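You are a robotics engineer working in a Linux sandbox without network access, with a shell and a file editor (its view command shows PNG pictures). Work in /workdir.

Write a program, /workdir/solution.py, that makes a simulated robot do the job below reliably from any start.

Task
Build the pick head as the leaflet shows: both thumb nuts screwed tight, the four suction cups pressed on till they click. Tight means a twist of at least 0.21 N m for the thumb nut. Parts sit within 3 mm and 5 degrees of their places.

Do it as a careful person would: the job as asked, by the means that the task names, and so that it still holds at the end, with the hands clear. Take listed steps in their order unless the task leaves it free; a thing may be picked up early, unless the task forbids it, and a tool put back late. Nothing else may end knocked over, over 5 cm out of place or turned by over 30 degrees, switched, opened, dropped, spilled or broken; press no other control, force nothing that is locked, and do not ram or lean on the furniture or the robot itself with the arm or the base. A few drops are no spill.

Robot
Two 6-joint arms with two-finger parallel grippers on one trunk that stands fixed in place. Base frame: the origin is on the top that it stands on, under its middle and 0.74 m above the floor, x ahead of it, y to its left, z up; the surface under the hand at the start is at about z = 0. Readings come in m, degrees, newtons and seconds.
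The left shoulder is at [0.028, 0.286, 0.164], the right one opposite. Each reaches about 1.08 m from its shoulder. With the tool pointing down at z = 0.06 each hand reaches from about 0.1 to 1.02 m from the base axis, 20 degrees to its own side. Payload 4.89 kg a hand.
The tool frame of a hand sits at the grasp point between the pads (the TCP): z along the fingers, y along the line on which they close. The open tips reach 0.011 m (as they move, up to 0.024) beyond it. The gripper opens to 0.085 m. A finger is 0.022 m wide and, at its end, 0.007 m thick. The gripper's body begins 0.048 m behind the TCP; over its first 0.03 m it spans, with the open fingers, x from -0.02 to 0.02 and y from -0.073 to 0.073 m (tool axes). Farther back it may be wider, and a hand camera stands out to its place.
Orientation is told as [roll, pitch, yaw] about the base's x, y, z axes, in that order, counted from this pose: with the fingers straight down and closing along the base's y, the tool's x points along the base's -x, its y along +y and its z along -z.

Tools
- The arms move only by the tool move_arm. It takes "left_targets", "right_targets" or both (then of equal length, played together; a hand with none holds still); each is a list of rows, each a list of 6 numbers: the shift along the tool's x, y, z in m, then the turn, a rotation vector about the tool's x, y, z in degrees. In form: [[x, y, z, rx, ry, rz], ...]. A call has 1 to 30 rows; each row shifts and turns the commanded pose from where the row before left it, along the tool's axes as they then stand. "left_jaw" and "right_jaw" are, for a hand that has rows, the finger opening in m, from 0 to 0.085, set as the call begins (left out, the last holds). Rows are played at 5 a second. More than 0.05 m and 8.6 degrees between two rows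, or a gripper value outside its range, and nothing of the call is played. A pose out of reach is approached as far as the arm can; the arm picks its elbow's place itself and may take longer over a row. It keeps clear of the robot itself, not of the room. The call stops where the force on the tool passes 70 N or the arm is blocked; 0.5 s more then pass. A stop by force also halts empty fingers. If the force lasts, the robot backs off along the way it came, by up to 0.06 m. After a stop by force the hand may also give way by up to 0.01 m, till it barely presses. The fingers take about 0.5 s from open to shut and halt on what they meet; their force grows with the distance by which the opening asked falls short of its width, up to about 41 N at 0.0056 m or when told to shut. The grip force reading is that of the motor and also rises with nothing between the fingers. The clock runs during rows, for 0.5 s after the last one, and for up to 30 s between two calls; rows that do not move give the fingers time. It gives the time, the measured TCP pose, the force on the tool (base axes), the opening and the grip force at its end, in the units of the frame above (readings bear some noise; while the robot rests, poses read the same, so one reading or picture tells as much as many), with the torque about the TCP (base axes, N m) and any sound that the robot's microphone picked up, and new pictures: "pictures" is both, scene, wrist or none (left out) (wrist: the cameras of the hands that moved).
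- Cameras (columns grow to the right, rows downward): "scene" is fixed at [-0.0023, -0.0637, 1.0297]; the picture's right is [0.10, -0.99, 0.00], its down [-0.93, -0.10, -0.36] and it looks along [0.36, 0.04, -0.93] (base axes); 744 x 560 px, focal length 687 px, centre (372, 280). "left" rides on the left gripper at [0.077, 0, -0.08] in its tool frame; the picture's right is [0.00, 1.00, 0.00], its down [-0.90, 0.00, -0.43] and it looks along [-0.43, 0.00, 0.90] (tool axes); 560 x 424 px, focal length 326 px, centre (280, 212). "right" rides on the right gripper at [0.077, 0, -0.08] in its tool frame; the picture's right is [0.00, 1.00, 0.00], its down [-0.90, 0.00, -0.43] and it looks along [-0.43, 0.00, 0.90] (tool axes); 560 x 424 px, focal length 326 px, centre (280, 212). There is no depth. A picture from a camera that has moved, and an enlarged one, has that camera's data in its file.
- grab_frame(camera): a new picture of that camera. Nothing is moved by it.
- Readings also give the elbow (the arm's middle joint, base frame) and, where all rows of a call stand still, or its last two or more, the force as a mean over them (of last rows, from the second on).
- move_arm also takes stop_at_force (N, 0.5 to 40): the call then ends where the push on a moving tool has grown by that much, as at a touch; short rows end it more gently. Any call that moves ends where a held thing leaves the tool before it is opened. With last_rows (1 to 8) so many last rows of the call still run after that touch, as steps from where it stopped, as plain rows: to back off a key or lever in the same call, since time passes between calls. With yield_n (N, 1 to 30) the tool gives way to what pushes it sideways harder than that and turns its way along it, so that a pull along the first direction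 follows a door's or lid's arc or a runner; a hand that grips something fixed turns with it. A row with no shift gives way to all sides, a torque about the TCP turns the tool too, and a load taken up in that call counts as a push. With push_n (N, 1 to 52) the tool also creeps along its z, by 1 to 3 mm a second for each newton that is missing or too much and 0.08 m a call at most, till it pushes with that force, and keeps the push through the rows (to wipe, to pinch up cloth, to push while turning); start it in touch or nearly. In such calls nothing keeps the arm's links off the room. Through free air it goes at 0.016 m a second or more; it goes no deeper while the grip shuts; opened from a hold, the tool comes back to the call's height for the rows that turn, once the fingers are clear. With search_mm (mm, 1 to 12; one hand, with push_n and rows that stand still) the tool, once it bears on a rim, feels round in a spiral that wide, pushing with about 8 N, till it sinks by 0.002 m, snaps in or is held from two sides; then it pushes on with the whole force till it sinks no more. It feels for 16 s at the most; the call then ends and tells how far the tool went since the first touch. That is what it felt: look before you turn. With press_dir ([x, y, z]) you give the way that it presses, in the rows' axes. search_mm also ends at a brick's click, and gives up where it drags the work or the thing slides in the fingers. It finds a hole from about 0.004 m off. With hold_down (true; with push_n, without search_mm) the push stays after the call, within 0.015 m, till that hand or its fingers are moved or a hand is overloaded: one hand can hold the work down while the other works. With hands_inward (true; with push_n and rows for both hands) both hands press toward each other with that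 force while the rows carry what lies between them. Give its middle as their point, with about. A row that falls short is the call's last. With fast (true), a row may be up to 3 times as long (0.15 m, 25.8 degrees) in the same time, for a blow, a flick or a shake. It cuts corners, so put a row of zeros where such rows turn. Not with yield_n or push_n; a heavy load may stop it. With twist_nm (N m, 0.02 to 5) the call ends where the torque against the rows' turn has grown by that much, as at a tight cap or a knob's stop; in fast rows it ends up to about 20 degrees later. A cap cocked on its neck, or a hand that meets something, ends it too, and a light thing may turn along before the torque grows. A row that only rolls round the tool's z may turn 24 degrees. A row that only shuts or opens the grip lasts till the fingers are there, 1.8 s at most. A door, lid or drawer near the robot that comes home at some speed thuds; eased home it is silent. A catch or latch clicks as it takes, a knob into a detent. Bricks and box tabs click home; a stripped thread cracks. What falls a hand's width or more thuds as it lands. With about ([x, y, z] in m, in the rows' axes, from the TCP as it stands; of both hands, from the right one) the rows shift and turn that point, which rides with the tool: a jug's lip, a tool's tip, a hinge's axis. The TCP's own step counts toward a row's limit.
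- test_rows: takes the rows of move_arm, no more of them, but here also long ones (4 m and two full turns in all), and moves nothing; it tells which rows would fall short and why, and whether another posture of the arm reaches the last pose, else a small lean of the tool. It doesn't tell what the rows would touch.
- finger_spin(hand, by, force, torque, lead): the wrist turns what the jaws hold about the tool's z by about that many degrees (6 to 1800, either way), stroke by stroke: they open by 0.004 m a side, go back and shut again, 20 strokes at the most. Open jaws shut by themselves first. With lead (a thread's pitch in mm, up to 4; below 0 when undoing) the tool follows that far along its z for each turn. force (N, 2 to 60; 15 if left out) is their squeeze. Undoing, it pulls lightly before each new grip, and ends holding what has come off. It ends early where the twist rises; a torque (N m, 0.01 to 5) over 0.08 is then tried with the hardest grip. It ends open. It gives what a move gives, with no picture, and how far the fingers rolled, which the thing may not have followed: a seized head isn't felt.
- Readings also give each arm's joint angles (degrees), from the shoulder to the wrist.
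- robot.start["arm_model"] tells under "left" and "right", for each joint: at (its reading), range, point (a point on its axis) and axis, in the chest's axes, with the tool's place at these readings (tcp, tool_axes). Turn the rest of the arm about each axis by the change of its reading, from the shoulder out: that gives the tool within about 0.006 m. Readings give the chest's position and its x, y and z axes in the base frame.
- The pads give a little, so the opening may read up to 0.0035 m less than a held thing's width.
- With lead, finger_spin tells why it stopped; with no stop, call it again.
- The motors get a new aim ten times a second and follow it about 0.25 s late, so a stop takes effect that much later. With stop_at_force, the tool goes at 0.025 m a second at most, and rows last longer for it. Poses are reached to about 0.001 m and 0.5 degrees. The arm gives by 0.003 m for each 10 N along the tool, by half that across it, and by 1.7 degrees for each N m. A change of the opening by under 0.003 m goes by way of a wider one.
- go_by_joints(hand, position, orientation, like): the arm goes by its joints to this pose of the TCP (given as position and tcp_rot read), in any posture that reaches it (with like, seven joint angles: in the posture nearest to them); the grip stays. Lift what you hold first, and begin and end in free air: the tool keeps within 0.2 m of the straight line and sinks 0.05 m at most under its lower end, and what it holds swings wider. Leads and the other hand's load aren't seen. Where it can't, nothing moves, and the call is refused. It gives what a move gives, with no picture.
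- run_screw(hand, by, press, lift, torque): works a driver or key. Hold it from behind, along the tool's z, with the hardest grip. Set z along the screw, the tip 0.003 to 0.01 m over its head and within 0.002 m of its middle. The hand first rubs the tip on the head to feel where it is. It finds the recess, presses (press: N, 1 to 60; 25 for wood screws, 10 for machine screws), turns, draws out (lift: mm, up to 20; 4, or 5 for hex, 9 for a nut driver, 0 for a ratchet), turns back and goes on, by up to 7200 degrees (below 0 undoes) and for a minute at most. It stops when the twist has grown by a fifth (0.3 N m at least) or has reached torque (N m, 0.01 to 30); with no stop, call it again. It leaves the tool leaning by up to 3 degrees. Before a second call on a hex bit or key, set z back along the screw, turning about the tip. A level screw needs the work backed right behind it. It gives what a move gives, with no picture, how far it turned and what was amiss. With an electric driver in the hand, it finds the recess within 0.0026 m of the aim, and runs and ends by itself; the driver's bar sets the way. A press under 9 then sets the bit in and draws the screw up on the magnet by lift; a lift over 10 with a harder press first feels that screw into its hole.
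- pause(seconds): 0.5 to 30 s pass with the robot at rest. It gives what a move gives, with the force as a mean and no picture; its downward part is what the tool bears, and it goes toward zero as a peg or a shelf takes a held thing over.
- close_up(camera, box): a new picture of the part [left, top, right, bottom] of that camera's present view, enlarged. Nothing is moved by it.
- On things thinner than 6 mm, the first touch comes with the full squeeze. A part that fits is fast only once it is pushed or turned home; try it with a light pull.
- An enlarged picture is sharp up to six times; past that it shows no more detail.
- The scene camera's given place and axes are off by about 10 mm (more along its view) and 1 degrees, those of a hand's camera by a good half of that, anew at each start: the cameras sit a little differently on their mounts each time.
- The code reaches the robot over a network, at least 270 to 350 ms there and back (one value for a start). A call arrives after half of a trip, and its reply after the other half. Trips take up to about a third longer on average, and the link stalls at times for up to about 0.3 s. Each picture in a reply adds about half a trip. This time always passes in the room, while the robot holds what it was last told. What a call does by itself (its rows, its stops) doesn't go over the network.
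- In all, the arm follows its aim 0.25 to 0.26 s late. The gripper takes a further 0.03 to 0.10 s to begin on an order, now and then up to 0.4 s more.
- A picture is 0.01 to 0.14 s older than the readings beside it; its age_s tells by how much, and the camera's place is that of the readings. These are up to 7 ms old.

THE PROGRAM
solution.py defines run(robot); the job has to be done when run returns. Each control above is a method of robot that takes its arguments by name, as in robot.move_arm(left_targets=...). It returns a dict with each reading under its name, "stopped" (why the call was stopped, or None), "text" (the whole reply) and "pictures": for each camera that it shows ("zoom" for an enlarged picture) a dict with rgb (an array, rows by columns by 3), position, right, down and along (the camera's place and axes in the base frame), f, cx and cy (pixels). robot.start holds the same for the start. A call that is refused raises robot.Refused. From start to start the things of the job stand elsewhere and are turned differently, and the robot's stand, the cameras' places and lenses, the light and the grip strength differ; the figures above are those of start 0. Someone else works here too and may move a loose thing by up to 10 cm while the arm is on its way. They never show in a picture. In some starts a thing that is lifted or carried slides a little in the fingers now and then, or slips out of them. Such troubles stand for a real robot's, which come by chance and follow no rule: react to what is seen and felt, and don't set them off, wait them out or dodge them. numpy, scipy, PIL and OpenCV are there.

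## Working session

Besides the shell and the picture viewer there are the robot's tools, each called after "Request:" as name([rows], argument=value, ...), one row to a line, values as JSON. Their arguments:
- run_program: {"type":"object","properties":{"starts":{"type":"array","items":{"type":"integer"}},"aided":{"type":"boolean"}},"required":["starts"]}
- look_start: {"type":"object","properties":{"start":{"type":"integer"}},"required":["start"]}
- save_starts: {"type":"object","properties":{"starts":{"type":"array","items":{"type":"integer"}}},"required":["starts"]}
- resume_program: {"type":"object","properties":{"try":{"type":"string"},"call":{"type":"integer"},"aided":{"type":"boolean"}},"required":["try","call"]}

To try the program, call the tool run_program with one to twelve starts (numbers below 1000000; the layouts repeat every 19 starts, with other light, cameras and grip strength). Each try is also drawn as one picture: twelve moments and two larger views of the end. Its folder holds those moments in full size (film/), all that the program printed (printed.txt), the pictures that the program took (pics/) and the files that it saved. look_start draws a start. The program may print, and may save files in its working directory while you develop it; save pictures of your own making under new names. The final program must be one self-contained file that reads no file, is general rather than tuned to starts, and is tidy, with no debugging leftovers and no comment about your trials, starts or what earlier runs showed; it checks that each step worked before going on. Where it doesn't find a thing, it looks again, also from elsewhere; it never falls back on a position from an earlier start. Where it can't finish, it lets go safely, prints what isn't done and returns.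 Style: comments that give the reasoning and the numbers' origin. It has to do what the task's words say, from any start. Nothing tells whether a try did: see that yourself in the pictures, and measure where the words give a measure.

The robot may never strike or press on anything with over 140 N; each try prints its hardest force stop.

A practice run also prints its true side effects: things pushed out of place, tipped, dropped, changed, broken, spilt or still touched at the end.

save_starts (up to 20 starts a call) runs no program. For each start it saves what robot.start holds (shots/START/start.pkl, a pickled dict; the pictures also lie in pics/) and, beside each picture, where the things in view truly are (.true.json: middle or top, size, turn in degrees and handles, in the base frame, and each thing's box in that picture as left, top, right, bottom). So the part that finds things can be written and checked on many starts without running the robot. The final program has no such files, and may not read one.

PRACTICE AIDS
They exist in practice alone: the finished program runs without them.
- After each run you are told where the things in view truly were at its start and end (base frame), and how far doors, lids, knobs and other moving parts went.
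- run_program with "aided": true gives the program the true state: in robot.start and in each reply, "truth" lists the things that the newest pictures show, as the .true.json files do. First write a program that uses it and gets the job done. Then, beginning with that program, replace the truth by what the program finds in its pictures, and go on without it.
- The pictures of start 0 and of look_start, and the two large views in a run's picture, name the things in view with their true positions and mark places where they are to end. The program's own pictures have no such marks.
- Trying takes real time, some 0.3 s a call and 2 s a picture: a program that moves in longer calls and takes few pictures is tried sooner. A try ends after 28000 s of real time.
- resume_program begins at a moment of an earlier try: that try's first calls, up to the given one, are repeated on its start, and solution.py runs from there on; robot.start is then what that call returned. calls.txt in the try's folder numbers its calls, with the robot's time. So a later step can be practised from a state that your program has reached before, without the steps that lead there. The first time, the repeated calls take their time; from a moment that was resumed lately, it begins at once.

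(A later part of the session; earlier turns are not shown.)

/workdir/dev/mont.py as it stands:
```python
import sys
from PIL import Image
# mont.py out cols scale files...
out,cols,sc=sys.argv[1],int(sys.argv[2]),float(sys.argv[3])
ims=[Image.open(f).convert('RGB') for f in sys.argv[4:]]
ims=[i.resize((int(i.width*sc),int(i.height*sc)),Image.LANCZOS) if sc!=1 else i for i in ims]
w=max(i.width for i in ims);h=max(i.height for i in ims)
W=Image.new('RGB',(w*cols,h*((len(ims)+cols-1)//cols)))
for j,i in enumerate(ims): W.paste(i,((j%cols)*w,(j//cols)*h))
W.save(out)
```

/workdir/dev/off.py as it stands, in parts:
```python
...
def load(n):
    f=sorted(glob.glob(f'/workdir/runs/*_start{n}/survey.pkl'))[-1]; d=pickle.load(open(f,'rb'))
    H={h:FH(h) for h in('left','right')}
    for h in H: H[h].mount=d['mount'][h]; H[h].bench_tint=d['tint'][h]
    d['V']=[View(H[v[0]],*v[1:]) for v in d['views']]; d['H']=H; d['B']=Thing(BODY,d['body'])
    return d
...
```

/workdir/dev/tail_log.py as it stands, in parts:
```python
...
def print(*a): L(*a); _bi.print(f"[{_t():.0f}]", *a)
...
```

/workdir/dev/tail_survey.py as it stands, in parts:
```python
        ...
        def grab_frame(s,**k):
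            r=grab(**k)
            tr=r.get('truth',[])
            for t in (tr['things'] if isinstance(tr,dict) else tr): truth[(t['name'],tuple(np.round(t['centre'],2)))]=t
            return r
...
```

```bash
cd /workdir; cat src/80_plan.py; sed -n 1,150p src/90_job.py
```

```text
# ------------------------------------------------------------- choosing grips
# Flaws and efforts are weighed against each other as seconds of detour that it is worth to avoid them.

HOVER = 0.065  # the hand looks and travels this far above a grip: clear of a standing stem
MOST_LEAN, LEAN_FLAW = 62, 0.15  # degrees from the vertical, and the flaw for each
CLEAR = 0.0012  # the least gap at the fingers: the errors of seeing and of moving together
MARGINS = ((0.0, 12), (0.0015, 4), (0.004, 0))  # room to spare round the fingers, and its flaw


@dataclass
class Grip:
    """A way to hold a part between the pads."""
    pose: np.ndarray  # the tool's, in the part's frame
    width: float
    flaw: float


@dataclass
class Stance:
    """A tool pose that a hand can come down to from above."""
    hand: Hand
    pose: np.ndarray
    jaw: float
    flaw: float
    cost: float  # the flaw and the effort
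    grip: Grip = None

    @property
    def hover(self):
        return shifted(self.pose, HOVER * UP)


def grips_round(point, width, turns):
    """Tool poses round a point of a part, and their flaws: the tips reach past it, and the pads may be aside."""
    depth, aside = grid((10, 7, 5, 3, 2, 1, 0, -1, -2), (0, -2, 2, -4, 4, -6.5, 6.5, -9, 9)).T
    offsets = np.c_[aside * MM, 0 * aside, tip_reach(width) - depth * MM]
    poses = [frame(axes, point - axes @ offset) for axes in np.array(turns) @ FINGERS_DOWN for offset in offsets]
    return np.array(poses), np.tile(abs(aside) + (10 - depth) / 2, len(turns))


def on_pads(poses, width, points, margin):
    """For each tool pose, which of the points lie between the pads, these being larger by the margin."""
    x, _, z = np.moveaxis(carry(np.linalg.inv(poses), points), -1, 0)
    return (abs(x) < PAD_HALF_WIDTH + margin) & (z < tip_reach(width) + margin)


@functools.cache
def grips(shape):
    """All ways to hold the part: across one of its bands, with at least 3 mm of it on the pads, or by its ends."""
    found = []
    for rank, (bottom, top, width) in enumerate(np.array(STEP_OF[shape].bands) * MM):
        band = np.linspace(bottom, top, 25)[:, None] * UP
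        poses, flaws = grips_round(band.mean(0), width, [turn(Y, tilt) for tilt in range(-165, 181, 15)])
        share = on_pads(poses, width, band, -MM).mean(1)
        # Where the part is wider than the band, as at the stem's collar, the pads must keep off it.
        wider = [(x * math.sqrt(radius ** 2 - width ** 2 / 4), 0, z) for *_, radius, low, high in shape.solids
                 if radius > width / 2 + MM for z in (low, high) for x in span(1, 0.25)]
        good = (share * (top - bottom) > 0.003) & ~on_pads(poses, width, np.reshape(wider, (-1, 3)), 0.0015).any(1)
        found += [Grip(poses[i], width, flaws[i] + 15 * (1 - share[i]) + 10 * rank) for i in np.flatnonzero(good)]
    if shape is PLATE:  # if its middle is hemmed in, it is light enough to be held farther along
        found += [Grip(shifted(grip.pose, along * MM * X), grip.width, grip.flaw + 15 + abs(along) / 2)
                  for grip in found for along in (-45, -22, 22, 45)]
        return found
    # What has rolled against something can still be taken by its ends or from corner to corner, if a little askew.
    turns = [turn(X, side + nod) @ turn(UP, yaw) for side, nod, yaw in grid((-90, 90), span(10, 10), span(10, 10))]
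    rims = itertools.combinations(shape.profile * MM, 2)
    diagonal = max(([(-r0, 0, z0), (r1, 0, z1)] for (z0, r0), (z1, r1) in rims), key=lambda ends: math.dist(*ends))
    for ends, flaw in ((np.outer([0, shape.height], UP), 10), *((diagonal * (UP + side * X), 25) for side in (-1, 1))):
        width, across = math.dist(*ends), unit(ends[1] - ends[0])
        poses, flaws = grips_round(ends.mean(0), width, align(UP, across) @ turns)
        flaws += flaw + 20 * np.linalg.norm(np.cross(poses[:, :3, 1], across), axis=1)
        good = on_pads(poses, width, ends, -0.5 * MM).all(1)
        found += [Grip(poses[i], width, flaws[i]) for i in np.flatnonzero(good)]
    return found


def spun(shape, poses):
    """All poses in which the part looks as it does in these. For a lying one, some have a level y axis."""
    spins = np.array([frame(turn(UP, yaw)) for yaw in range(0, 360, 180 if shape is PLATE else 15)])
    level = []
    for pose in poses:
        x, y, _ = axis = pose[:3, 2]
        if shape is not PLATE and angle(axis, UP) > 3:
            pose = frame(turn(UP, math.degrees(math.atan2(y, x))) @ turn(Y, angle(axis, UP)), pose[:3, 3])
        level.append(pose @ spins)
    return np.vstack(level)


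def lean_flaw(heights, width):
    """From the third rows of tool poses; infinite if the tool leans too far or digs a fingertip into the bench."""
    x, y, z, tcp = np.moveaxis(heights, -1, 0)
    lean = np.degrees(np.arccos(np.clip(-z, -1, 1)))
    corner = tcp + tip_reach(width) * z - PAD_HALF_WIDTH * abs(x) - (jaw_for(width, 0) / 2 + TIP_THICKNESS) * abs(y)
    return np.where((lean < MOST_LEAN) & (corner > CLEAR), LEAN_FLAW * lean, np.inf)


def rate_fingers(bench, poses, width, but):
    """For each tool pose: its flaw (infinite if the gripper has no room there) and the opening to come with."""
    def with_room(which, opening, margin):
        # The margin widens each sphere but not downward. The second height is for what overhangs the tips.
        for height in (0, 0.015):
            if len(which):
                spheres = carry_spheres(poses[which], grip_spheres(width, opening))
                which = which[bench.gap(spheres + [0, 0, height + margin, margin], but) > CLEAR]
        return which

    lean, off = lean_flaw(poses[:, 2], width), bench.off_pedestals(poses, width)
    flaw, jaw = np.full((2, len(poses)), np.inf)
    pending = np.flatnonzero(np.isfinite(lean) & (off > PEDESTAL))
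    # Wide open, the fingers straddle a pedestal's curve, and the controller doesn't mind their shutting there.
    near = pending[off[pending] < KEEP_OFF]
    near = with_room(near[bench.off_pedestals(poses[near], WIDE_OPEN) > KEEP_OFF], WIDE_OPEN, 0)
    flaw[near], jaw[near] = MARGINS[0][1], WIDE_OPEN
    for margin, margin_flaw in MARGINS:
        opening = jaw_for(width, margin)
        pending = with_room(pending, opening, margin)
        allowed = pending[bench.off_pedestals(poses[pending], opening) > KEEP_OFF]
        flaw[allowed], jaw[allowed] = margin_flaw, opening
    return flaw + lean, jaw


def rate_arm(hand, poses, width, flaw):
    """Adds the arm's flaws in coming down to these tool poses; also returns its postures above them."""
    q, able = hand.linkage.inverse(np.array([poses, shifted(poses, HOVER * UP)]))
    flaw = np.where(able.all(0), flaw + hand.wariness(q[0]), np.inf)
    pending = np.flatnonzero(np.isfinite(flaw))
    if len(pending):
        own_gap, hover_gap = hand.gaps(q[1, pending], WIDE_OPEN)
        low_gap, arm_gap = hand.gaps(q[0, pending], jaw_for(width, 0.004), gripper=False)
        own_gap = np.minimum(own_gap, low_gap)
        flaw[pending] += np.where((own_gap > 0.005) & (hover_gap > 0) & (arm_gap > 0.008), crowding(own_gap), np.inf)
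    return flaw, q[1]


def pick_stances(hands, part, targets):
    """Yields stances for picking the part up with a grip that also serves to put it at one of the targets.

    The most promising grips come first, and it ends when the rest can't be much better.
    """
    bench, options = hands[0].bench, grips(part.shape)
    sources, goals = spun(part.shape, [part.pose]), spun(part.shape, targets)
    poses, widths = np.array([grip.pose for grip in options]), np.array([[grip.width] for grip in options])
    bounds = [grip.flaw for grip in options] + sum(
        lean_flaw(np.unique(ends[:, 2].round(4), axis=0) @ poses, widths).min(1) for ends in (sources, goals))
    least, alike = np.inf, 0.0
    barred = np.zeros((len(options), len(sources)), bool)  # the sides from which no arm can come with a grip
    while bounds.min() + 3 < least:
        grip, sides = options[bounds.argmin()], barred[bounds.argmin()]
        # Grips of the same tilt are much alike: for the arm within 10 mm, and for the fingers
        # within 2.4 mm. Only the best dozen are worth telling apart more finely.
        apart, alike = abs(poses - grip.pose).max((1, 2)), min(alike + 0.0002, 0.0024)
        bounds[apart < alike] = np.inf
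        at_source, jaw = rate_fingers(bench, sources @ grip.pose, grip.width, part)
        at_source[sides] = np.inf
        if grip.flaw + at_source.min() >= least:
            continue
        picks = [(hand, *rate_arm(hand, sources @ grip.pose, grip.width, at_source)) for hand in hands]
        barred[apart < 0.01] |= np.isfinite(at_source) & np.isinf([flaw for _, flaw, _ in picks]).all(0)
        picks = [pick for pick in picks if np.isfinite(pick[1].min())]
        if not picks:
            continue
        at_goal, _ = rate_fingers(bench, goals @ grip.pose, grip.width, part)
        for hand, pick_flaw, pick_q in picks:
            place_flaw, place_q = rate_arm(hand, goals @ grip.pose, grip.width, at_goal)
            flaw = grip.flaw + pick_flaw[:, None] + place_flaw
            cost = flaw + hand.effort(pick_q)[:, None] + travel_time(pick_q[:, None], place_q)
            i, j = np.unravel_index(cost.argmin(), cost.shape)
            if np.isfinite(cost[i, j]):
                least = min(least, flaw[i, j])
                yield Stance(hand, sources[i] @ grip.pose, jaw[i], flaw[i, j], cost[i, j], grip)


def plan_pick(hands, part, targets):
    """The best stance for picking the part up and taking it to one of the targets; or None."""
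    return min(itertools.islice(pick_stances(hands, part, targets), 99), key=lambda stance: stance.cost, default=None)


def plan_place(hand, targets):
    """The best stance for putting the held part at one of the targets; or None."""
    poses = spun(hand.load.shape, targets) @ np.linalg.inv(hand.load.pose)
    # The grip may have come out 2 mm deeper than planned; that is harmless, as the hand stops at a touch.
    flaw, jaw = rate_fingers(hand.bench, shifted(poses, 0.002 * UP), hand.width, None)
    flaw, q = rate_arm(hand, poses, hand.width, flaw)
    cost = flaw + hand.effort(q)
    i = cost.argmin()
    return Stance(hand, poses[i], jaw[i], flaw[i], cost[i]) if np.isfinite(cost[i]) else None


def resting_places(hands, shape, near, used):
    """Yields sets of poses in which to set a part down in the open for a better grip, off the spots already used.

    Each comes with the flaws to be expected on the way on from there, in rising order.
    """
    bench, lie = hands[0].bench, STEP_OF[shape].lies[0]
    if shape is PLATE:
        yield from ((15, [shifted(rest.pose, REST.height * UP)]) for rest in bench.fixtures if rest.shape is REST)
        return
    # A leaning hand needs a wide berth, also from the robot's own mast and shoulders.
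    spots = grid(np.arange(0.2, 0.52, 0.02), span(0.4, 0.02), [0.0])
    room = bench.room(spots) - shape.radius
    cost = np.linalg.norm(spots - near, axis=1) + abs(spots[:, 1]) - 10 * np.minimum(room, 0.05)
    chosen = []
    for i in np.argsort(cost):
        if room[i] > 0.015 and len(chosen) < 9 and all(math.dist(spots[i], other) > 0.07 for other in chosen + used):
            chosen.append(spots[i])
    if not chosen:
        return
    if shape is not STEM:  # its foot is too small to stand it on
        yield 15, [frame(place=spot) for spot in chosen]
    # Let go 2 mm early, a lying part leaves more room for the pads' corners. To stand it up,
    # a hand will have to come from its top end at about 45 degrees, with the camera above or below.
    lying = np.array([resting(shape, spot + 0.002 * UP, yaw, lie).pose for spot in chosen for yaw in range(0, 360, 30)])
    leaning = frame(turn(Y, 45 - lie) @ FINGERS_DOWN, shape.height / 2 * UP)
    tools = np.vstack([lying @ leaning @ frame(turn(UP, roll), -0.03 * UP) for roll in (0, 180)])
    flaw, _ = rate_fingers(bench, tools, 2 * shape.girth, None)
    flaw = np.reshape([rate_arm(hand, tools, 2 * shape.girth, flaw)[0] for hand in hands], (-1, len(lying))).min(0)
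    for onward, handy in ((50, flaw < 12), (70, flaw < 30), (120, flaw >= 30)):
        if handy.any():
            yield onward, list(lying[handy])
    if shape is not STEM:  # on its head, it will need a further detour
        yield 170, [resting(shape, spot, 0, 180).pose for spot in chosen]


# -------------------------------------------------------------------- the job

TIGHT, FIRM = 0.23, 0.32  # N m: just over the task's 0.21, and half as much again for a safe margin
PITCH = 1.25  # mm: the studs are M8
NUT_DOWN = 0.057  # a tight nut's bottom lies on the keeper plate
PUSH = 12  # newtons: twice what a cup takes to click
PATIENCE = 20  # setbacks and detours that one step of the leaflet may have


class Job:
    """Works through the leaflet, one hand at a time."""

    def __init__(self, robot):
        readings = dict(robot.start)
        self.robot = robot
        self.bench = Bench([Linkage(name, robot.start).base for name in ("left", "right")])
        self.hands = left, right = [Hand(name, robot, readings, self.bench) for name in ("left", "right")]
        left.other, right.other = right, left
        self.lookout = Lookout(self.hands, self.bench)
        self.hand, self.spot = left, None  # the hand that works, and where
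        self.tries = 0  # at fitting the part that it holds
        self.detours = []  # where parts were set down since the last one was fitted
        self.deadlocks = 0  # times since then that no grip was found

    def build(self):
        for hand in self.hands:
            hand.move(shifted(hand.aim, 0.09 * UP))  # above all that stands on the bench, which isn't known yet
        for hand in self.hands:
            with contextlib.suppress(Setback):  # it is parked by a planned way then, before the other one works
                hand.follow(hand.rows_between(hand.joints, PARKED))
        self.lookout.survey()
        for step in STEPS:
            self.work_through(step)

    def work_through(self, step):
        """Goes on until nothing of the step remains to be done, taking stock after each setback."""
        shaken = False
        for _ in range(2 * len(step.places) + PATIENCE):
            try:
                if shaken:
                    self.recover()
                    shaken = False
                if self.bench.free_seats(step):
                    self.advance(step)
                elif self.slack_nuts():
                    self.tighten(self.slack_nuts()[0])
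                else:
                    return
            except Setback as why:
                print(f"setback: {why}")
                shaken = True
        raise GiveUp("too many setbacks")

    def recover(self):
        """Gets the hand clear and, if it is empty, looks at what has changed."""
        hand = self.hand
        if hand.load and not hand.has_grip:
            self.spot, hand.load = hand.held.middle, None
        if hand.load and hand.feel(hand.overhead):  # it is stuck, and pulling harder would lift the body
            self.spot, hand.load = hand.held.middle, None
        if not hand.load:
            hand.let_go()
            self.lookout.review(self.spot)

    def seats(self, step):
        """The poses in which the step's parts are still to be let go."""
        return [self.bench.body.pose @ shifted(seat, step.short * UP) for seat in self.bench.free_seats(step)]

    def resting_places(self, shape):
        """Each detour makes the next one count for more, so that a part isn't moved round and round."""
        for onward, targets in resting_places(self.hands, shape, self.spot, self.detours[-3:]):
            yield onward * (1 + len(self.detours)), targets

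    def advance(self, step):
        """Brings one part to its seat or, if no grip serves for that, to a place where one will."""
        if not self.hand.load:
            self.pick(*self.choose(step))
        self.tries += 1
        load = self.hand.load
        if load and (load.shape is not step.shape or self.tries > 3 or not self.insert(step)):
            self.set_down()

    def choose(self, step):
        """The next part to pick up, the poses where it may go, and the stance for picking it up."""
        bench = self.bench
        for slant in (0, 25, 45):  # what can't be seen from above may show from the side
            if not any(part.shape is step.shape for part in bench.loose):
                self.lookout.search_all(slant)
        # What lies on the body goes first. Upright parts go before the odd ones, which need more room.
        parts = [part for part in bench.loose if bench.is_on_body(part)]
        parts = parts or sorted((part for part in bench.loose if part.shape is step.shape), key=lambda part: (
            angle(part.axis, UP) > 10, math.dist(part.middle, self.hand.pose[:3, 3])))
        if not bench.free_seats(step):
            raise Setback(f"a {step.shape.name} was in place already")
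        if not parts:
            raise GiveUp(f"no {step.shape.name} is to be found")
        self.spot = parts[0].middle
        wanted = [part for part in parts if part.shape is parts[0].shape]
        # If they are hemmed in, a neighbour within a finger's breadth of one is moved away first.
        neighbours = [other for other in bench.loose if other not in wanted
                      and any(part.distance(other.middle) < other.shape.radius + 0.02 for part in wanted)]
        neighbours.sort(key=lambda other: math.dist(other.middle, self.spot))
        for candidates in (wanted, *([other] for other in neighbours)):
            if best := self.best_pick(candidates, step):
                return best
        # A close look may show that it lies otherwise, or that what stands round it is smaller than it seemed.
        self.deadlocks += 1
        why = f"there is no room to grip a {parts[0].shape.name}"
        if self.deadlocks > 4:
            raise GiveUp(why)
        bench.loose.remove(parts[0])
        self.lookout.examine(self.spot, [parts[0].shape])
        raise Setback(why)

    def best_pick(self, parts, step):
        """For parts of one kind. The seats are tried first, a detour only if it might be clearly less flawed."""
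        shape, least, best = parts[0].shape, np.inf, None
        direct = [(0, self.seats(step))] if shape is step.shape else []
        for onward, targets in itertools.chain(direct, self.resting_places(shape)):
            for part in parts:
                if onward + 10 < least and (stance := plan_pick(self.hands, part, targets)):
                    least, best = min((least, best), (onward + stance.flaw, (part, targets, stance)), key=first)
            if least < onward + 25:
                break
        return best

    def pick(self, part, targets, stance):
        """Picks the part up, unless a last look shows that it lies otherwise and needs another plan."""
        bench, name = self.bench, part.shape.name
        hand = self.hand = stance.hand
        self.spot, self.tries = part.middle, 0
        hand.travel(stance.hover, WIDE_OPEN, STILL)
        if not self.lookout.recheck(part, hand.look()):
            raise Setback(f"a {name} isn't where it was")
        stance = plan_pick([hand], part, targets)
        if stance is None:
            return
        hand.travel(stance.hover, stance.jaw)
        if hand.feel(stance.pose):
            hand.mishaps.append((hand.joints, 15))
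            raise Setback(f"the fingers met something above the {name}")
        hand.width = stance.grip.width
        hand.set_jaw(0)
        if not hand.has_grip:
            hand.mishaps.append((hand.joints, 15))
            raise Setback(f"the fingers didn't get the {name}")
        bench.loose.remove(part)
        # The tool stands a little off its aim, but the pads centre the part and square it to themselves.
```

```bash
cd /workdir; cat > solution.py <<'EOF'
def run(robot):
    def show(tag, r):
        print(tag, r.get("left_position"), r.get("left_tcp_rot"), r.get("left_opening"), r.get("left_wrist_force"), r.get("stopped"))
        print("   ", [t for t in r.get("truth", []) if "cup" in str(t)] if isinstance(r.get("truth"), list) else r.get("truth"))
    show("start", robot.start)
    print(robot.start["text"][:900])
    show("frame", robot.grab_frame(camera="left"))
    for jaw in (0.04, 0.025, 0.0):
        show(f"jaw {jaw}", robot.move_arm(left_targets=[[0] * 6] * 3, left_jaw=jaw, pictures="wrist"))
EOF
```

```text
(no output)
```

Request:
resume_program(try="041_start8815", call=393, aided=true)

```text
start 8815: the program ran to its end; ended at 1068 s after 4 calls; force stops 0; side effects: none; picture: runs/042_start8815/film.png
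truly, at the start (base frame, m): guide bush middle [0.22, 0.115, 0.014], turned -166.0 degrees; nozzle stem middle [0.341, 0.361, 0.01], turned 34.0 degrees; guide bush middle [0.199, -0.054, 0.014], turned 113.0 degrees; nozzle stem middle [0.13, 0.096, 0.029], turned -105.0 degrees; guide bush middle [0.346, -0.101, 0.014], turned -68.0 degrees; nozzle stem middle [0.38, 0.153, 0.029], turned -78.0 degrees; guide bush middle [0.435, 0.196, 0.014], turned 123.0 degrees; nozzle stem middle [0.15, 0.288, 0.029], turned 53.0 degrees; keeper plate middle [0.434, -0.029, 0.018], turned -104.0 degrees; suction cup middle [0.147, -0.192, 0.009], turned 83.0 degrees; suction cup middle [0.157, -0.138, 0.009], turned 21.0 degrees; suction cup middle [0.34, -0.443, 0.009], turned -94.0 degrees; thumb nut middle [0.431, -0.222, 0.007], turned -58.0 degrees; thumb nut middle [0.373, -0.247, 0.007], turned -79.0 degrees; leaflet middle [0.616, -0.036, 0.133], turned -86.0 degrees; plate rest middle [0.434, -0.029, 0.007], turned -104.0 degrees
truly, at the end (base frame, m): nozzle stem middle [0.278, -0.1, 0.049], turned 72.0 degrees; nozzle stem middle [0.279, 0.009, 0.049], turned -71.0 degrees; nozzle stem middle [0.278, -0.027, 0.049], turned -121.0 degrees; nozzle stem middle [0.279, -0.063, 0.049], turned 14.0 degrees; keeper plate middle [0.278, -0.045, 0.053], turned -90.0 degrees; suction cup middle [0.279, -0.063, 0.081], turned 69.0 degrees; suction cup middle [0.126, -0.462, 0.009], turned -63.0 degrees; suction cup middle [0.278, -0.1, 0.081], turned 24.0 degrees; suction cup middle [0.278, -0.027, 0.081], turned -63.0 degrees; thumb nut middle [0.279, 0.055, 0.064], turned 13.0 degrees; thumb nut middle [0.278, -0.145, 0.064], turned -35.0 degrees; peg board middle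 [0.295, -0.29, 0.008], turned -90.0 degrees; pick head body middle [0.278, -0.045, 0.035], turned -90.0 degrees
-0.063, 0.081], 'size': [0.017, 0.017, 0.018], 'yaw': 69.0, 'tilt': 0, 'foot_top_z': [0.072, 0.09]}, {'name': 'suction cup', 'centre': [0.126, -0.462, 0.009], 'size': [0.017, 0.017, 0.018], 'yaw': -63.0, 'tilt': 0, 'foot_top_z': [0.0, 0.018]}, {'name': 'suction cup', 'centre': [0.278, -0.1, 0.081], 'size': [0.017, 0.017, 0.018], 'yaw': 24.0, 'tilt': 0, 'foot_top_z': [0.072, 0.09]}, {'name': 'suction cup', 'centre': [0.278, -0.027, 0.081], 'size': [0.017, 0.017, 0.018], 'yaw': -63.0, 'tilt': 0, 'foot_top_z': [0.072, 0.09]}]
jaw 0.04 [0.1928, -0.423, 0.0267] [0.3, 44.8, 12.9] 0.0405 [0.1, 0.3, -0.2] None
    [{'name': 'suction cup', 'centre': [0.279, -0.063, 0.081], 'size': [0.017, 0.017, 0.018], 'yaw': 69.0, 'tilt': 0, 'foot_top_z': [0.072, 0.09]}, {'name': 'suction cup', 'centre': [0.126, -0.462, 0.009], 'size': [0.017, 0.017, 0.018], 'yaw': -63.0, 'tilt': 0, 'foot_top_z': [0.0, 0.018]}, {'name': 'suction cup', 'centre': [0.278, -0.1, 0.081], 'size': [0.017, 0.017, 0.018], 'yaw': 24.0, 'tilt': 0, 'foot_top_z': [0.072, 0.09]}, {'name': 'suction cup', 'centre': [0.278, -0.027, 0.081], 'size': [0.017, 0.017, 0.018], 'yaw': -63.0, 'tilt': 0, 'foot_top_z': [0.072, 0.09]}]
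jaw 0.025 [0.1928, -0.423, 0.0267] [0.3, 44.8, 12.9] 0.0253 [-0.4, 0.4, -0.5] None
    [{'name': 'suction cup', 'centre': [0.279, -0.063, 0.081], 'size': [0.017, 0.017, 0.018], 'yaw': 69.0, 'tilt': 0, 'foot_top_z': [0.072, 0.09]}, {'name': 'suction cup', 'centre': [0.126, -0.462, 0.009], 'size': [0.017, 0.017, 0.018], 'yaw': -63.0, 'tilt': 0, 'foot_top_z': [0.0, 0.018]}, {'name': 'suction cup', 'centre': [0.278, -0.1, 0.081], 'size': [0.017, 0.017, 0.018], 'yaw': 24.0, 'tilt': 0, 'foot_top_z': [0.072, 0.09]}, {'name': 'suction cup', 'centre': [0.278, -0.027, 0.081], 'size': [0.017, 0.017, 0.018], 'yaw': -63.0, 'tilt': 0, 'foot_top_z': [0.072, 0.09]}]
jaw 0.0 [0.1928, -0.423, 0.0267] [0.3, 44.8, 12.9] 0.0002 [0.4, 0.3, 1.1] None
    [{'name': 'suction cup', 'centre': [0.279, -0.063, 0.081], 'size': [0.017, 0.017, 0.018], 'yaw': 69.0, 'tilt': 0, 'foot_top_z': [0.072, 0.09]}, {'name': 'suction cup', 'centre': [0.126, -0.462, 0.009], 'size': [0.017, 0.017, 0.018], 'yaw': -63.0, 'tilt': 0, 'foot_top_z': [0.0, 0.018]}, {'name': 'suction cup', 'centre': [0.278, -0.1, 0.081], 'size': [0.017, 0.017, 0.018], 'yaw': 24.0, 'tilt': 0, 'foot_top_z': [0.072, 0.09]}, {'name': 'suction cup', 'centre': [0.278, -0.027, 0.081], 'size': [0.017, 0.017, 0.018], 'yaw': -63.0, 'tilt': 0, 'foot_top_z': [0.072, 0.09]}]
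```

```bash
cd /workdir; cp dev/solution_v30.py solution.py; ls -d runs/04*; ls runs/042*/pics
```

```text
runs/040_start6942
runs/041_start8011
runs/041_start8145
runs/041_start8279
runs/041_start8413
runs/041_start8547
runs/041_start8681
runs/041_start8815
runs/041_start8949
runs/041_start9083
runs/041_start9217
runs/041_start9351
runs/041_start9485
runs/042_start8815
442_left.json
442_left.png
443_left.json
443_left.png
444_left.json
444_left.png
445_left.json
445_left.png
```

```bash
cd /workdir; cut -c1-420 runs/042_start8815/printed.txt | head -40; P=runs/042_start8815/pics; python dev/mont.py /tmp/m2.png 3 0.85 runs/041_start8815/pics/438_left.png $P/442_left.png $P/445_left.png
python - <<'EOF'
import json, numpy as np
from PIL import Image
f='/workdir/runs/041_start8815/pics/438_left'
j=json.load(open(f+'.json')); print({k:j[k] for k in j if k in('f','cx','cy')})
u,v=240/0.85,(617-360)/0.85
d=np.array(j['right'])*(u-j['cx'])/j['f']+np.array(j['down'])*(v-j['cy'])/j['f']+np.array(j['along'])
p=np.array(j['position']); q=p+d*(0.012-p[2])/d[2]; print(q, np.hypot(q[0]-.06,q[1]+.42), np.hypot(q[0]-.126,q[1]+.462))
EOF
cmp solution.py runs/041_start8815/solution.py && echo same; grep -h -B1 -A6 -i "cup" shots/18/pics/*.true.json 2>/dev/null | head -5; ls shots | head -30
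```

```text
start [0.1928, -0.423, 0.0266] [0.3, 44.8, 12.9] 0.0851 [-0.4, -0.1, -0.2] None
    [{'name': 'suction cup', 'centre': [0.279, -0.063, 0.081], 'size': [0.017, 0.017, 0.018], 'yaw': 69.0, 'tilt': 0, 'foot_top_z': [0.072, 0.09]}, {'name': 'suction cup', 'centre': [0.278, -0.1, 0.081], 'size': [0.017, 0.017, 0.018], 'yaw': 24.0, 'tilt': 0, 'foot_top_z': [0.072, 0.09]}, {'name': 'suction cup', 'centre': [0.278, -0.027, 0.081], 'size': [0.017, 0.017, 0.018], 'yaw': -63.0, 'tilt': 0, 'foot_top_z': [0.
time_s: 1061.4
left_position: [0.1928, -0.423, 0.0266]
left_tcp_rot: [0.3, 44.8, 12.9]
left_wrist_force: [-0.4, -0.1, -0.2]
left_wrist_torque: [-0.03, 0.04, 0.0]
left_opening: 0.0851
left_finger_force: 0.1
left_joint angles: [60.7, 63.9, 0.0, 44.8, 92.6, 47.5, 67.2]
left_elbow: [0.2384, 0.0814, 0.3528]
right_position: [0.2419, -0.1284, 0.8524]
right_tcp_rot: [0.2, -42.8, 35.0]
right_wrist_force: [-0.3, -0.3, 0.7]
right_wrist_torque: [-0.01, -0.01, 0.01]
right_opening: 0.0854
right_finger_force: 0.0
right_joint angles: [34.8, -5.1, 0.0, 22.2, 59.9, 89.7, -0.1]
right_elbow: [0.0246, -0.4346, 0.5861]
left joints allow a turn about the tool's z of: [50.0, -30.0]
chest position: [-0.0, -0.0002, 0.1639]
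chest axes: [[1.0, 0.0, 0.0], [0.0, 1.0, 0.0], [0.0, 0.0, 1.0]]
frame None None None None None
    [{'name': 'suction cup', 'centre': [0.279, -0.063, 0.081], 'size': [0.017, 0.017, 0.018], 'yaw': 69.0, 'tilt': 0, 'foot_top_z': [0.072, 0.09]}, {'name': 'suction cup', 'centre': [0.126, -0.462, 0.009], 'size': [0.017, 0.017, 0.018], 'yaw': -63.0, 'tilt': 0, 'foot_top_z': [0.0, 0.018]}, {'name': 'suction cup', 'centre': [0.278, -0.1, 0.081], 'size': [0.017, 0.017, 0.018], 'yaw': 24.0, 'tilt': 0, 'foot_top_z': [0.0
jaw 0.04 [0.1928, -0.423, 0.0267] [0.3, 44.8, 12.9] 0.0405 [0.1, 0.3, -0.2] None
    [{'name': 'suction cup', 'centre': [0.279, -0.063, 0.081], 'size': [0.017, 0.017, 0.018], 'yaw': 69.0, 'tilt': 0, 'foot_top_z': [0.072, 0.09]}, {'name': 'suction cup', 'centre': [0.126, -0.462, 0.009], 'size': [0.017, 0.017, 0.018], 'yaw': -63.0, 'tilt': 0, 'foot_top_z': [0.0, 0.018]}, {'name': 'suction cup', 'centre': [0.278, -0.1, 0.081], 'size': [0.017, 0.017, 0.018], 'yaw': 24.0, 'tilt': 0, 'foot_top_z': [0.0
jaw 0.025 [0.1928, -0.423, 0.0267] [0.3, 44.8, 12.9] 0.0253 [-0.4, 0.4, -0.5] None
    [{'name': 'suction cup', 'centre': [0.279, -0.063, 0.081], 'size': [0.017, 0.017, 0.018], 'yaw': 69.0, 'tilt': 0, 'foot_top_z': [0.072, 0.09]}, {'name': 'suction cup', 'centre': [0.126, -0.462, 0.009], 'size': [0.017, 0.017, 0.018], 'yaw': -63.0, 'tilt': 0, 'foot_top_z': [0.0, 0.018]}, {'name': 'suction cup', 'centre': [0.278, -0.1, 0.081], 'size': [0.017, 0.017, 0.018], 'yaw': 24.0, 'tilt': 0, 'foot_top_z': [0.0
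jaw 0.0 [0.1928, -0.423, 0.0267] [0.3, 44.8, 12.9] 0.0002 [0.4, 0.3, 1.1] None
    [{'name': 'suction cup', 'centre': [0.279, -0.063, 0.081], 'size': [0.017, 0.017, 0.018], 'yaw': 69.0, 'tilt': 0, 'foot_top_z': [0.072, 0.09]}, {'name': 'suction cup', 'centre': [0.126, -0.462, 0.009], 'size': [0.017, 0.017, 0.018], 'yaw': -63.0, 'tilt': 0, 'foot_top_z': [0.0, 0.018]}, {'name': 'suction cup', 'centre': [0.278, -0.1, 0.081], 'size': [0.017, 0.017, 0.018], 'yaw': 24.0, 'tilt': 0, 'foot_top_z': [0.0
{'f': 326.5, 'cx': 280.0, 'cy': 212.0}
[ 0.17792415 -0.42370564  0.012     ] 0.1179823536702679 0.06451801775424022
same
{"time_s": 0.0, "things": [{"name": "guide bush", "centre": [0.22, 0.115, 0.014], "size": [0.022, 0.021, 0.027], "yaw": -166.0, "tilt": 0, "foot_top_z": [0.0, 0.027]}, {"name": "nozzle stem", "centre": [0.341, 0.361, 0.01], "size": [0.018, 0.018, 0.058], "yaw": 34.0, "tilt": 78, "foot_top_z": [-0.007, 0.026]}, {"name": "guide bush", "centre": [0.199, -0.054, 0.014], "size": [0.022, 0.021, 0.027], "yaw": 113.0, "tilt": 0, "foot_top_z": [0.0, 0.027]}, {"name": "nozzle stem", "centre": [0.13, 0.096, 0.029], "size": [0.018, 0.018, 0.058], "yaw": -105.0, "tilt": 0, "foot_top_z": [0.0, 0.059]}, {"name": "guide bush", "centre": [0.346, -0.101, 0.014], "size": [0.022, 0.021, 0.027], "yaw": -68.0, "tilt": 0, "foot_top_z": [0.0, 0.027]}, {"name": "nozzle stem", "centre": [0.38, 0.153, 0.029], "size": [0.018, 0.018, 0.058], "yaw": -78.0, "tilt": 0, "foot_top_z": [0.0, 0.059]}, {"name": "guide bush", "centre": [0.435, 0.196, 0.014], "size": [0.022, 0.021, 0.027], "yaw": 123.0, "tilt": 0, "foot_top_z": [0.0, 0.027], "box": [333, 0, 361, 30]}, {"name": "nozzle stem", "centre": [0.15, 0.288, 0.029], "size": [0.018, 0.018, 0.058], "yaw": 53.0, "tilt": 0, "foot_top_z": [0.0, 0.059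]}, {"name": "keeper plate", "centre": [0.434, -0.029, 0.018], "size": [0.23, 0.03, 0.008], "yaw": -104.0, "tilt": 0, "foot_top_z": [0.014, 0.022], "box": [0, 0, 218, 68]}, {"name": "suction cup", "centre": [0.147, -0.192, 0.009], "size": [0.017, 0.017, 0.018], "yaw": 83.0, "tilt": 0, "foot_top_z": [0.0, 0.018]}, {"name": "suction cup", "centre": [0.173, -0.429, 0.009], "size": [0.017, 0.017, 0.018], "yaw": -58.0, "tilt": 0, "foot_top_z": [0.0, 0.018]}, {"name": "suction cup", "centre": [0.157, -0.138, 0.009], "size": [0.017, 0.017, 0.018], "yaw": 21.0, "tilt": 0, "foot_top_z": [0.0, 0.018]}, {"name": "suction cup", "centre": [0.34, -0.443, 0.009], "size": [0.017, 0.017, 0.018], "yaw": -94.0, "tilt": 0, "foot_top_z": [0.0, 0.018]}, {"name": "thumb nut", "centre": [0.431, -0.222, 0.007], "size": [0.028, 0.028, 0.014], "yaw": -58.0, "tilt": 0, "foot_top_z": [0.0, 0.014]}, {"name": "thumb nut", "centre": [0.373, -0.247, 0.007], "size": [0.028, 0.028, 0.014], "yaw": -79.0, "tilt": 0, "foot_top_z": [0.0, 0.014]}, {"name": "leaflet", "centre": [0.616, -0.036, 0.133], "size": [0.42, 0.193, 0.265], "yaw": -86.0, "tilt": 0, "foot_top_z": [0.0, 0.265], "box": [0, 102, 346, 424]}]}
--
{"time_s": 0.0, "things": [{"name": "guide bush", "centre": [0.22, 0.115, 0.014], "size": [0.022, 0.021, 0.027], "yaw": -166.0, "tilt": 0, "foot_top_z": [0.0, 0.027]}, {"name": "nozzle stem", "centre": [0.341, 0.361, 0.01], "size": [0.018, 0.018, 0.058], "yaw": 34.0, "tilt": 78, "foot_top_z": [-0.007, 0.026]}, {"name": "guide bush", "centre": [0.199, -0.054, 0.014], "size": [0.022, 0.021, 0.027], "yaw": 113.0, "tilt": 0, "foot_top_z": [0.0, 0.027]}, {"name": "nozzle stem", "centre": [0.13, 0.096, 0.029], "size": [0.018, 0.018, 0.058], "yaw": -105.0, "tilt": 0, "foot_top_z": [0.0, 0.059]}, {"name": "guide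 bush", "centre": [0.346, -0.101, 0.014], "size": [0.022, 0.021, 0.027], "yaw": -68.0, "tilt": 0, "foot_top_z": [0.0, 0.027], "box": [488, 25, 520, 49]}, {"name": "nozzle stem", "centre": [0.38, 0.153, 0.029], "size": [0.018, 0.018, 0.058], "yaw": -78.0, "tilt": 0, "foot_top_z": [0.0, 0.059]}, {"name": "guide bush", "centre": [0.435, 0.196, 0.014], "size": [0.022, 0.021, 0.027], "yaw": 123.0, "tilt": 0, "foot_top_z": [0.0, 0.027]}, {"name": "nozzle stem", "centre": [0.15, 0.288, 0.029], "size": [0.018, 0.018, 0.058], "yaw": 53.0, "tilt": 0, "foot_top_z": [0.0, 0.059]}, {"name": "keeper plate", "centre": [0.434, -0.029, 0.018], "size": [0.23, 0.03, 0.008], "yaw": -104.0, "tilt": 0, "foot_top_z": [0.014, 0.022], "box": [447, 84, 560, 140]}, {"name": "suction cup", "centre": [0.147, -0.192, 0.009], "size": [0.017, 0.017, 0.018], "yaw": 83.0, "tilt": 0, "foot_top_z": [0.0, 0.018]}, {"name": "suction cup", "centre": [0.173, -0.429, 0.009], "size": [0.017, 0.017, 0.018], "yaw": -58.0, "tilt": 0, "foot_top_z": [0.0, 0.018]}, {"name": "suction cup", "centre": [0.157, -0.138, 0.009], "size": [0.017, 0.017, 0.018], "yaw": 21.0, "tilt": 0, "foot_top_z": [0.0, 0.018]}, {"name": "suction cup", "centre": [0.34, -0.443, 0.009], "size": [0.017, 0.017, 0.018], "yaw": -94.0, "tilt": 0, "foot_top_z": [0.0, 0.018], "box": [175, 23, 195, 42]}, {"name": "thumb nut", "centre": [0.431, -0.222, 0.007], "size": [0.028, 0.028, 0.014], "yaw": -58.0, "tilt": 0, "foot_top_z": [0.0, 0.014], "box": [367, 106, 392, 131]}, {"name": "thumb nut", "centre": [0.373, -0.247, 0.007], "size": [0.028, 0.028, 0.014], "yaw": -79.0, "tilt": 0, "foot_top_z": [0.0, 0.014], "box": [351, 52, 378, 79]}, {"name": "leaflet", "centre": [0.616, -0.036, 0.133], "size": [0.42, 0.193, 0.265], "yaw": -86.0, "tilt": 0, "foot_top_z":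 [0.0, 0.265], "box": [344, 182, 560, 424]}]}
--
{"time_s": 0.0, "things": [{"name": "guide bush", "centre": [0.22, 0.115, 0.014], "size": [0.022, 0.021, 0.027], "yaw": -166.0, "tilt": 0, "foot_top_z": [0.0, 0.027], "box": [318, 252, 331, 265]}, {"name": "nozzle stem", "centre": [0.341, 0.361, 0.01], "size": [0.018, 0.018, 0.058], "yaw": 34.0, "tilt": 78, "foot_top_z": [-0.007, 0.026], "box": [290, 116, 305, 137]}, {"name": "guide bush", "centre": [0.199, -0.054, 0.014], "size": [0.022, 0.021, 0.027], "yaw": 113.0, "tilt": 0, "foot_top_z": [0.0, 0.027], "box": [366, 331, 379, 344]}, {"name": "nozzle stem", "centre": [0.13, 0.096, 0.029], "size": [0.018, 0.018, 0.058], "yaw": -105.0, "tilt": 0, "foot_top_z": [0.0, 0.059], "box": [285, 289, 296, 300]}, {"name": "guide bush", "centre": [0.346, -0.101, 0.014], "size": [0.022, 0.021, 0.027], "yaw": -68.0, "tilt": 0, "foot_top_z": [0.0, 0.027], "box": [447, 302, 459, 315]}, {"name": "nozzle stem", "centre": [0.38, 0.153, 0.029], "size": [0.018, 0.018, 0.058], "yaw": -78.0, "tilt": 0, "foot_top_z": [0.0, 0.059], "box": [376, 184, 385, 199]}, {"name": "guide bush", "centre": [0.435, 0.196, 0.014], "size": [0.022, 0.021, 0.027], "yaw": 123.0, "tilt": 0, "foot_top_z": [0.0, 0.027], "box": [383, 154, 395, 168]}, {"name": "nozzle stem", "centre": [0.15, 0.288, 0.029], "size": [0.018, 0.018, 0.058], "yaw": 53.0, "tilt": 0, "foot_top_z": [0.0, 0.059], "box": [232, 201, 243, 216]}, {"name": "keeper plate", "centre": [0.434, -0.029, 0.018], "size": [0.23, 0.03, 0.008], "yaw": -104.0, "tilt": 0, "foot_top_z": [0.014, 0.022], "box": [430, 193, 500, 309]}, {"name": "suction cup", "centre": [0.147, -0.192, 0.009], "size": [0.017, 0.017, 0.018], "yaw": 83.0, "tilt": 0, "foot_top_z": [0.0, 0.018], "box": [393, 414, 403, 424]}, {"name": "suction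 cup", "centre": [0.173, -0.429, 0.009], "size": [0.017, 0.017, 0.018], "yaw": -58.0, "tilt": 0, "foot_top_z": [0.0, 0.018], "box": [493, 519, 505, 531]}, {"name": "suction cup", "centre": [0.157, -0.138, 0.009], "size": [0.017, 0.017, 0.018], "yaw": 21.0, "tilt": 0, "foot_top_z": [0.0, 0.018], "box": [378, 385, 388, 396]}, {"name": "suction cup", "centre": [0.34, -0.443, 0.009], "size": [0.017, 0.017, 0.018], "yaw": -94.0, "tilt": 0, "foot_top_z": [0.0, 0.018], "box": [571, 462, 585, 473]}, {"name": "thumb nut", "centre": [0.431, -0.222, 0.007], "size": [0.028, 0.028, 0.014], "yaw": -58.0, "tilt": 0, "foot_top_z": [0.0, 0.014], "box": [523, 325, 540, 341]}, {"name": "thumb nut", "centre": [0.373, -0.247, 0.007], "size": [0.028, 0.028, 0.014], "yaw": -79.0, "tilt": 0, "foot_top_z": [0.0, 0.014], "box": [508, 356, 525, 372]}, {"name": "leaflet", "centre": [0.616, -0.036, 0.133], "size": [0.42, 0.193, 0.265], "yaw": -86.0, "tilt": 0, "foot_top_z": [0.0, 0.265], "box": [427, 27, 717, 312]}]}
0
1
10
11
12
13
14
15
16
17
18
2
3
4
5
6
7
8
9
```

View /tmp/m2.png

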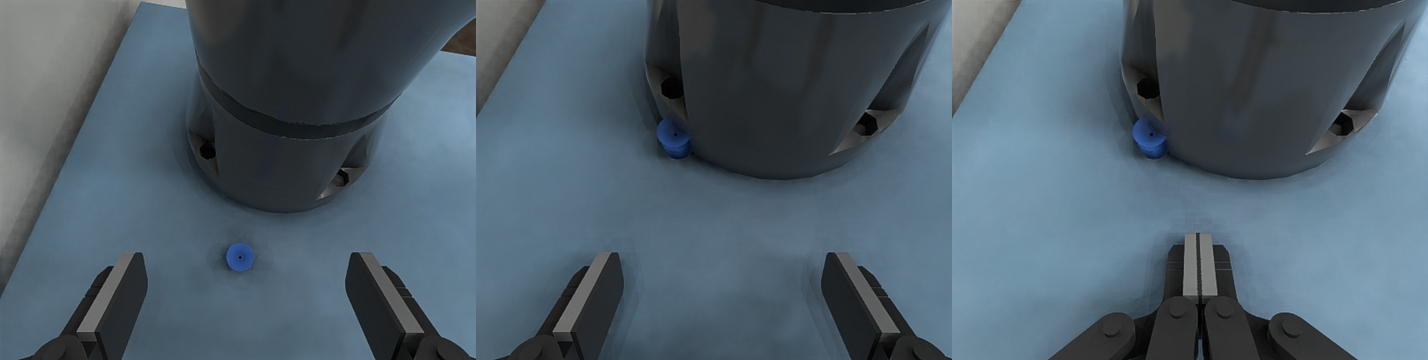

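```bash
cd /workdir; sed -n 150,305p src/90_job.py; grep -n -i -E "#.*\b(start [0-9]|trial|tried|runs? [0-9]|earlier|debug|layout)" solution.py; grep -n "print(" solution.py
```

```text
        # The tool stands a little off its aim, but the pads centre the part and square it to themselves.
        off = np.linalg.inv(hand.pose) @ stance.pose
        off = frame(align(off[:3, 1], Y) @ off[:3, :3], off[:3, 3] * [1, 0, 1])
        hand.load = Thing(part.shape, off @ np.linalg.inv(stance.grip.pose))
        hand.rise()

    def approach(self, targets, on_body=False):
        """Carries the part to above the best of targets(), measures it there and returns the stance, or None."""
        hand, aside, sought = self.hand, np.zeros(3), False
        if on_body and hand.load.shape is PLATE:  # from straight above, it would hide the whole body
            aside = self.bench.body.pose[:3, 1] * 0.065 * (-1) ** self.tries
        stance = plan_place(hand, targets())
        for _ in range(4):  # until measuring moves the stance by less than 20 mm
            if stance is None or on_body and stance.flaw > 60 * (1 + len(self.detours)):  # then a new grip is better
                break
            self.spot = (stance.pose @ hand.load.pose)[:3, 3]
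            hand.travel(shifted(stance.hover, aside), rest=STILL)
            view = hand.look()
            hand.measure_load(view)
            if on_body and not self.lookout.track_body([view]) and not sought:
                self.lookout.refind_body()  # only once, as a leaning hand may never see it from here
                sought = True
            stance = plan_place(hand, targets())
            if stance and len(straight(hand.aim, shifted(stance.hover, aside), 0.02)) == 1:
                if aside.any():
                    hand.travel(stance.hover)
                return stance
        return None

    def insert(self, step):
        """Fits the held part; tells whether there was a way to try it."""
        hand, name = self.hand, step.shape.name
        stance = self.approach(functools.partial(self.seats, step), on_body=True)
        if stance is None:
            return False
        depth = step.entry - step.home - step.short
        hand.move(shifted(stance.pose, (depth + 0.005) * UP), rest=1)
        hand.clicked = False

        def is_in():
            """A cup has to click; any other part has to be so deep that it slides the rest of the way."""
            left = hand.pose[2, 3] - stance.pose[2, 3]
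            return hand.clicked if step.shape is CUP else left < max(depth / 3, depth - 0.011)

        # A firmer push lets the chamfers guide the part; only if it stands on the rim is the hole felt for.
        hand.feel(stance.pose)
        if not is_in():
            hand.feel(stance.pose, force=PUSH)
        if not is_in():
            hand.press(PUSH, search_mm=3)
        if not is_in():  # feeling for the hole may end just short of a click; the arm gives 4 mm under the push
            hand.feel(shifted(hand.aim, -0.005 * UP), force=PUSH)
        if not is_in():
            raise Setback(f"the {name} didn't go in")
        part = Thing(step.shape, shifted(stance.pose @ hand.load.pose, -step.short * UP))
        hand.let_go(stance.jaw)
        self.detours, self.deadlocks = [], 0
        self.check_seat(part)
        return True

    def sight_on_body(self, part):
        """From above the part: how high it sits on the body, as a fitted copy, or None if it doesn't show."""
        hand = self.hand
        hand.play([], WIDE_OPEN, STILL)
        view, before = hand.look(), self.bench.body.pose
        self.lookout.track_body([view], [part])
        part.pose = self.bench.body.pose @ np.linalg.inv(before) @ part.pose
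        zoom, known = [hand.zoom(view, part.middle, part.shape.radius + 0.012)], self.bench.things()
        tie = spread((0.0003, 0.0003, 0.004), 0.5)  # its hole or pin leaves only its height in doubt
        like, seen = likeliest([fit(Thing(part.shape, shifted(part.pose, z * UP)), zoom, tie, known)
                                for z in (0, 0.004, 0.008)], zoom, known)
        return seen if like > FAINT else None

    def check_seat(self, part):
        """Looks whether the part has gone home and notes it; in doubt, from two more sides."""
        bench = self.bench
        fitted = len(bench.fitted)
        if seen := self.sight_on_body(part):
            bench.record(seen)
        if len(bench.fitted) == fitted:
            bench.loose = [other for other in bench.loose if other is not seen]
            self.lookout.examine(part.middle, [part.shape], [part])
        if len(bench.fitted) == fitted:
            raise Setback(f"the {part.shape.name} doesn't look seated")

    def set_down(self):
        """Puts the held part down in the open and looks how it has come to rest."""
        hand, shape = self.hand, self.hand.load.shape
        for lift in (0, 0.006, 0.012):  # if it has slid up between the pads, it has to drop the last bit
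            places = [(onward, shifted(np.array(poses), lift * UP)) for onward, poses in self.resting_places(shape)]
            options = [(onward + stance.flaw, poses) for onward, poses in places if (stance := plan_place(hand, poses))]
            for _, targets in sorted(options, key=first):
                if stance := self.approach(targets.copy):
                    hand.feel(stance.pose)
                    part = Thing(shape, shifted(hand.held.pose, -lift * UP))
                    hand.let_go(stance.jaw)
                    self.detours.append(part.middle)
                    self.lookout.examine(part.middle, [shape], [part])
                    return
        raise GiveUp(f"there is no room to set the {shape.name} down")

    def slack_nuts(self):
        return [part for part in self.bench.fitted if part.shape is NUT and part.pose[2, 3] > NUT_DOWN]

    def tighten(self, nut):
        """Screws the nut down until the wrist feels the torque, and looks whether it lies on the plate."""
        body, width = self.bench.body, 2 * NUT.girth
        # The tips end with the knurl, 4 mm above the nut's bottom, so that they never rub on the plate.
        grip = frame(FINGERS_DOWN, (0, 0, 0.004 + tip_reach(width)))
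        grips_, options = spun(NUT, [nut.pose]) @ grip, []
        for hand in self.hands:
            q, able = hand.linkage.inverse(body.pose @ grips_)
            own_gap, _ = hand.gaps(q, WIDE_OPEN)
            # The wrist should be able to roll freely both ways from there.
            cost = hand.effort(q) + hand.wariness(q) + 3 * abs(q[:, 5]) + crowding(own_gap) + crowding(own_gap.min())
            options += [(cost[i], hand, grips_[i]) for i in np.flatnonzero(able)]
        if not options:
            raise GiveUp("a thumb nut is out of reach")
        _, hand, grip = min(options, key=first)
        self.hand, self.spot = hand, carry(body.pose, nut.middle)
        hand.travel(shifted(body.pose @ grip, HOVER * UP), WIDE_OPEN, STILL)
        if not self.lookout.track_body([hand.look()]):
            raise Setback("the body isn't where it was")
        hand.move(shifted(body.pose @ grip, 0.02 * UP), jaw_for(width, 0.002), rest=1)
        if hand.feel(body.pose @ grip):
            raise Setback("the fingers met something above the nut")
        tight = self.spin(turns=(nut.pose[2, 3] - NUT_DOWN) / (PITCH * MM))
        hand.rise()
        seen = self.sight_on_body(Thing(NUT, body.pose @ frame(place=(nut.pose[0, 3], 0, NUT_DOWN))))
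        height = max(seen.pose[2, 3], NUT_DOWN) if seen else NUT_DOWN
        if tight and height < NUT_DOWN + 0.003:  # the task's tolerance; tight any higher, it would be jammed
            nut.pose[2, 3] = NUT_DOWN
            return
        nut.pose[2, 3] = height + 0.1 * MM
        if not seen:
            self.bench.fitted.remove(nut)
        raise Setback("the nut didn't come tight")

    def spin(self, turns):
        """Spins the nut between the fingers, about that many turns; tells whether it has come tight.

        A weak grip slips on the knurl short of the firm torque. Once it has given all it can for
        well over a further turn, the torque that the task asks for will do.
        """
        hand = self.hand
        for _ in range(12):  # a call ends after a minute, which is one to three turns
            torque = FIRM if turns > -1.5 else TIGHT
            reply = hand.heed(self.robot.finger_spin(hand=hand.name, by=1800, lead=PITCH, torque=torque))
            if reply["stopped"] or turns < -3:
                break
            turns -= float(re.search(r"rolled: ([-\d.]+)", reply["text"])[1]) / 360
        return "torque asked for" in str(reply["stopped"])

    def finish(self):
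        """Lets go of what is still held, where it can't fall, and takes the hands away."""
        hand = self.hand
1206:        # Out of a tight corner, no plain way may lead; then clear postures round both ends are tried at random.
1942:                print(f"setback: {why}")
2219:            print(f"stopped: {why!r}")
2220:    print("not done: " + ", ".join(job.undone()) if job.undone() else "the pick head is built")
```

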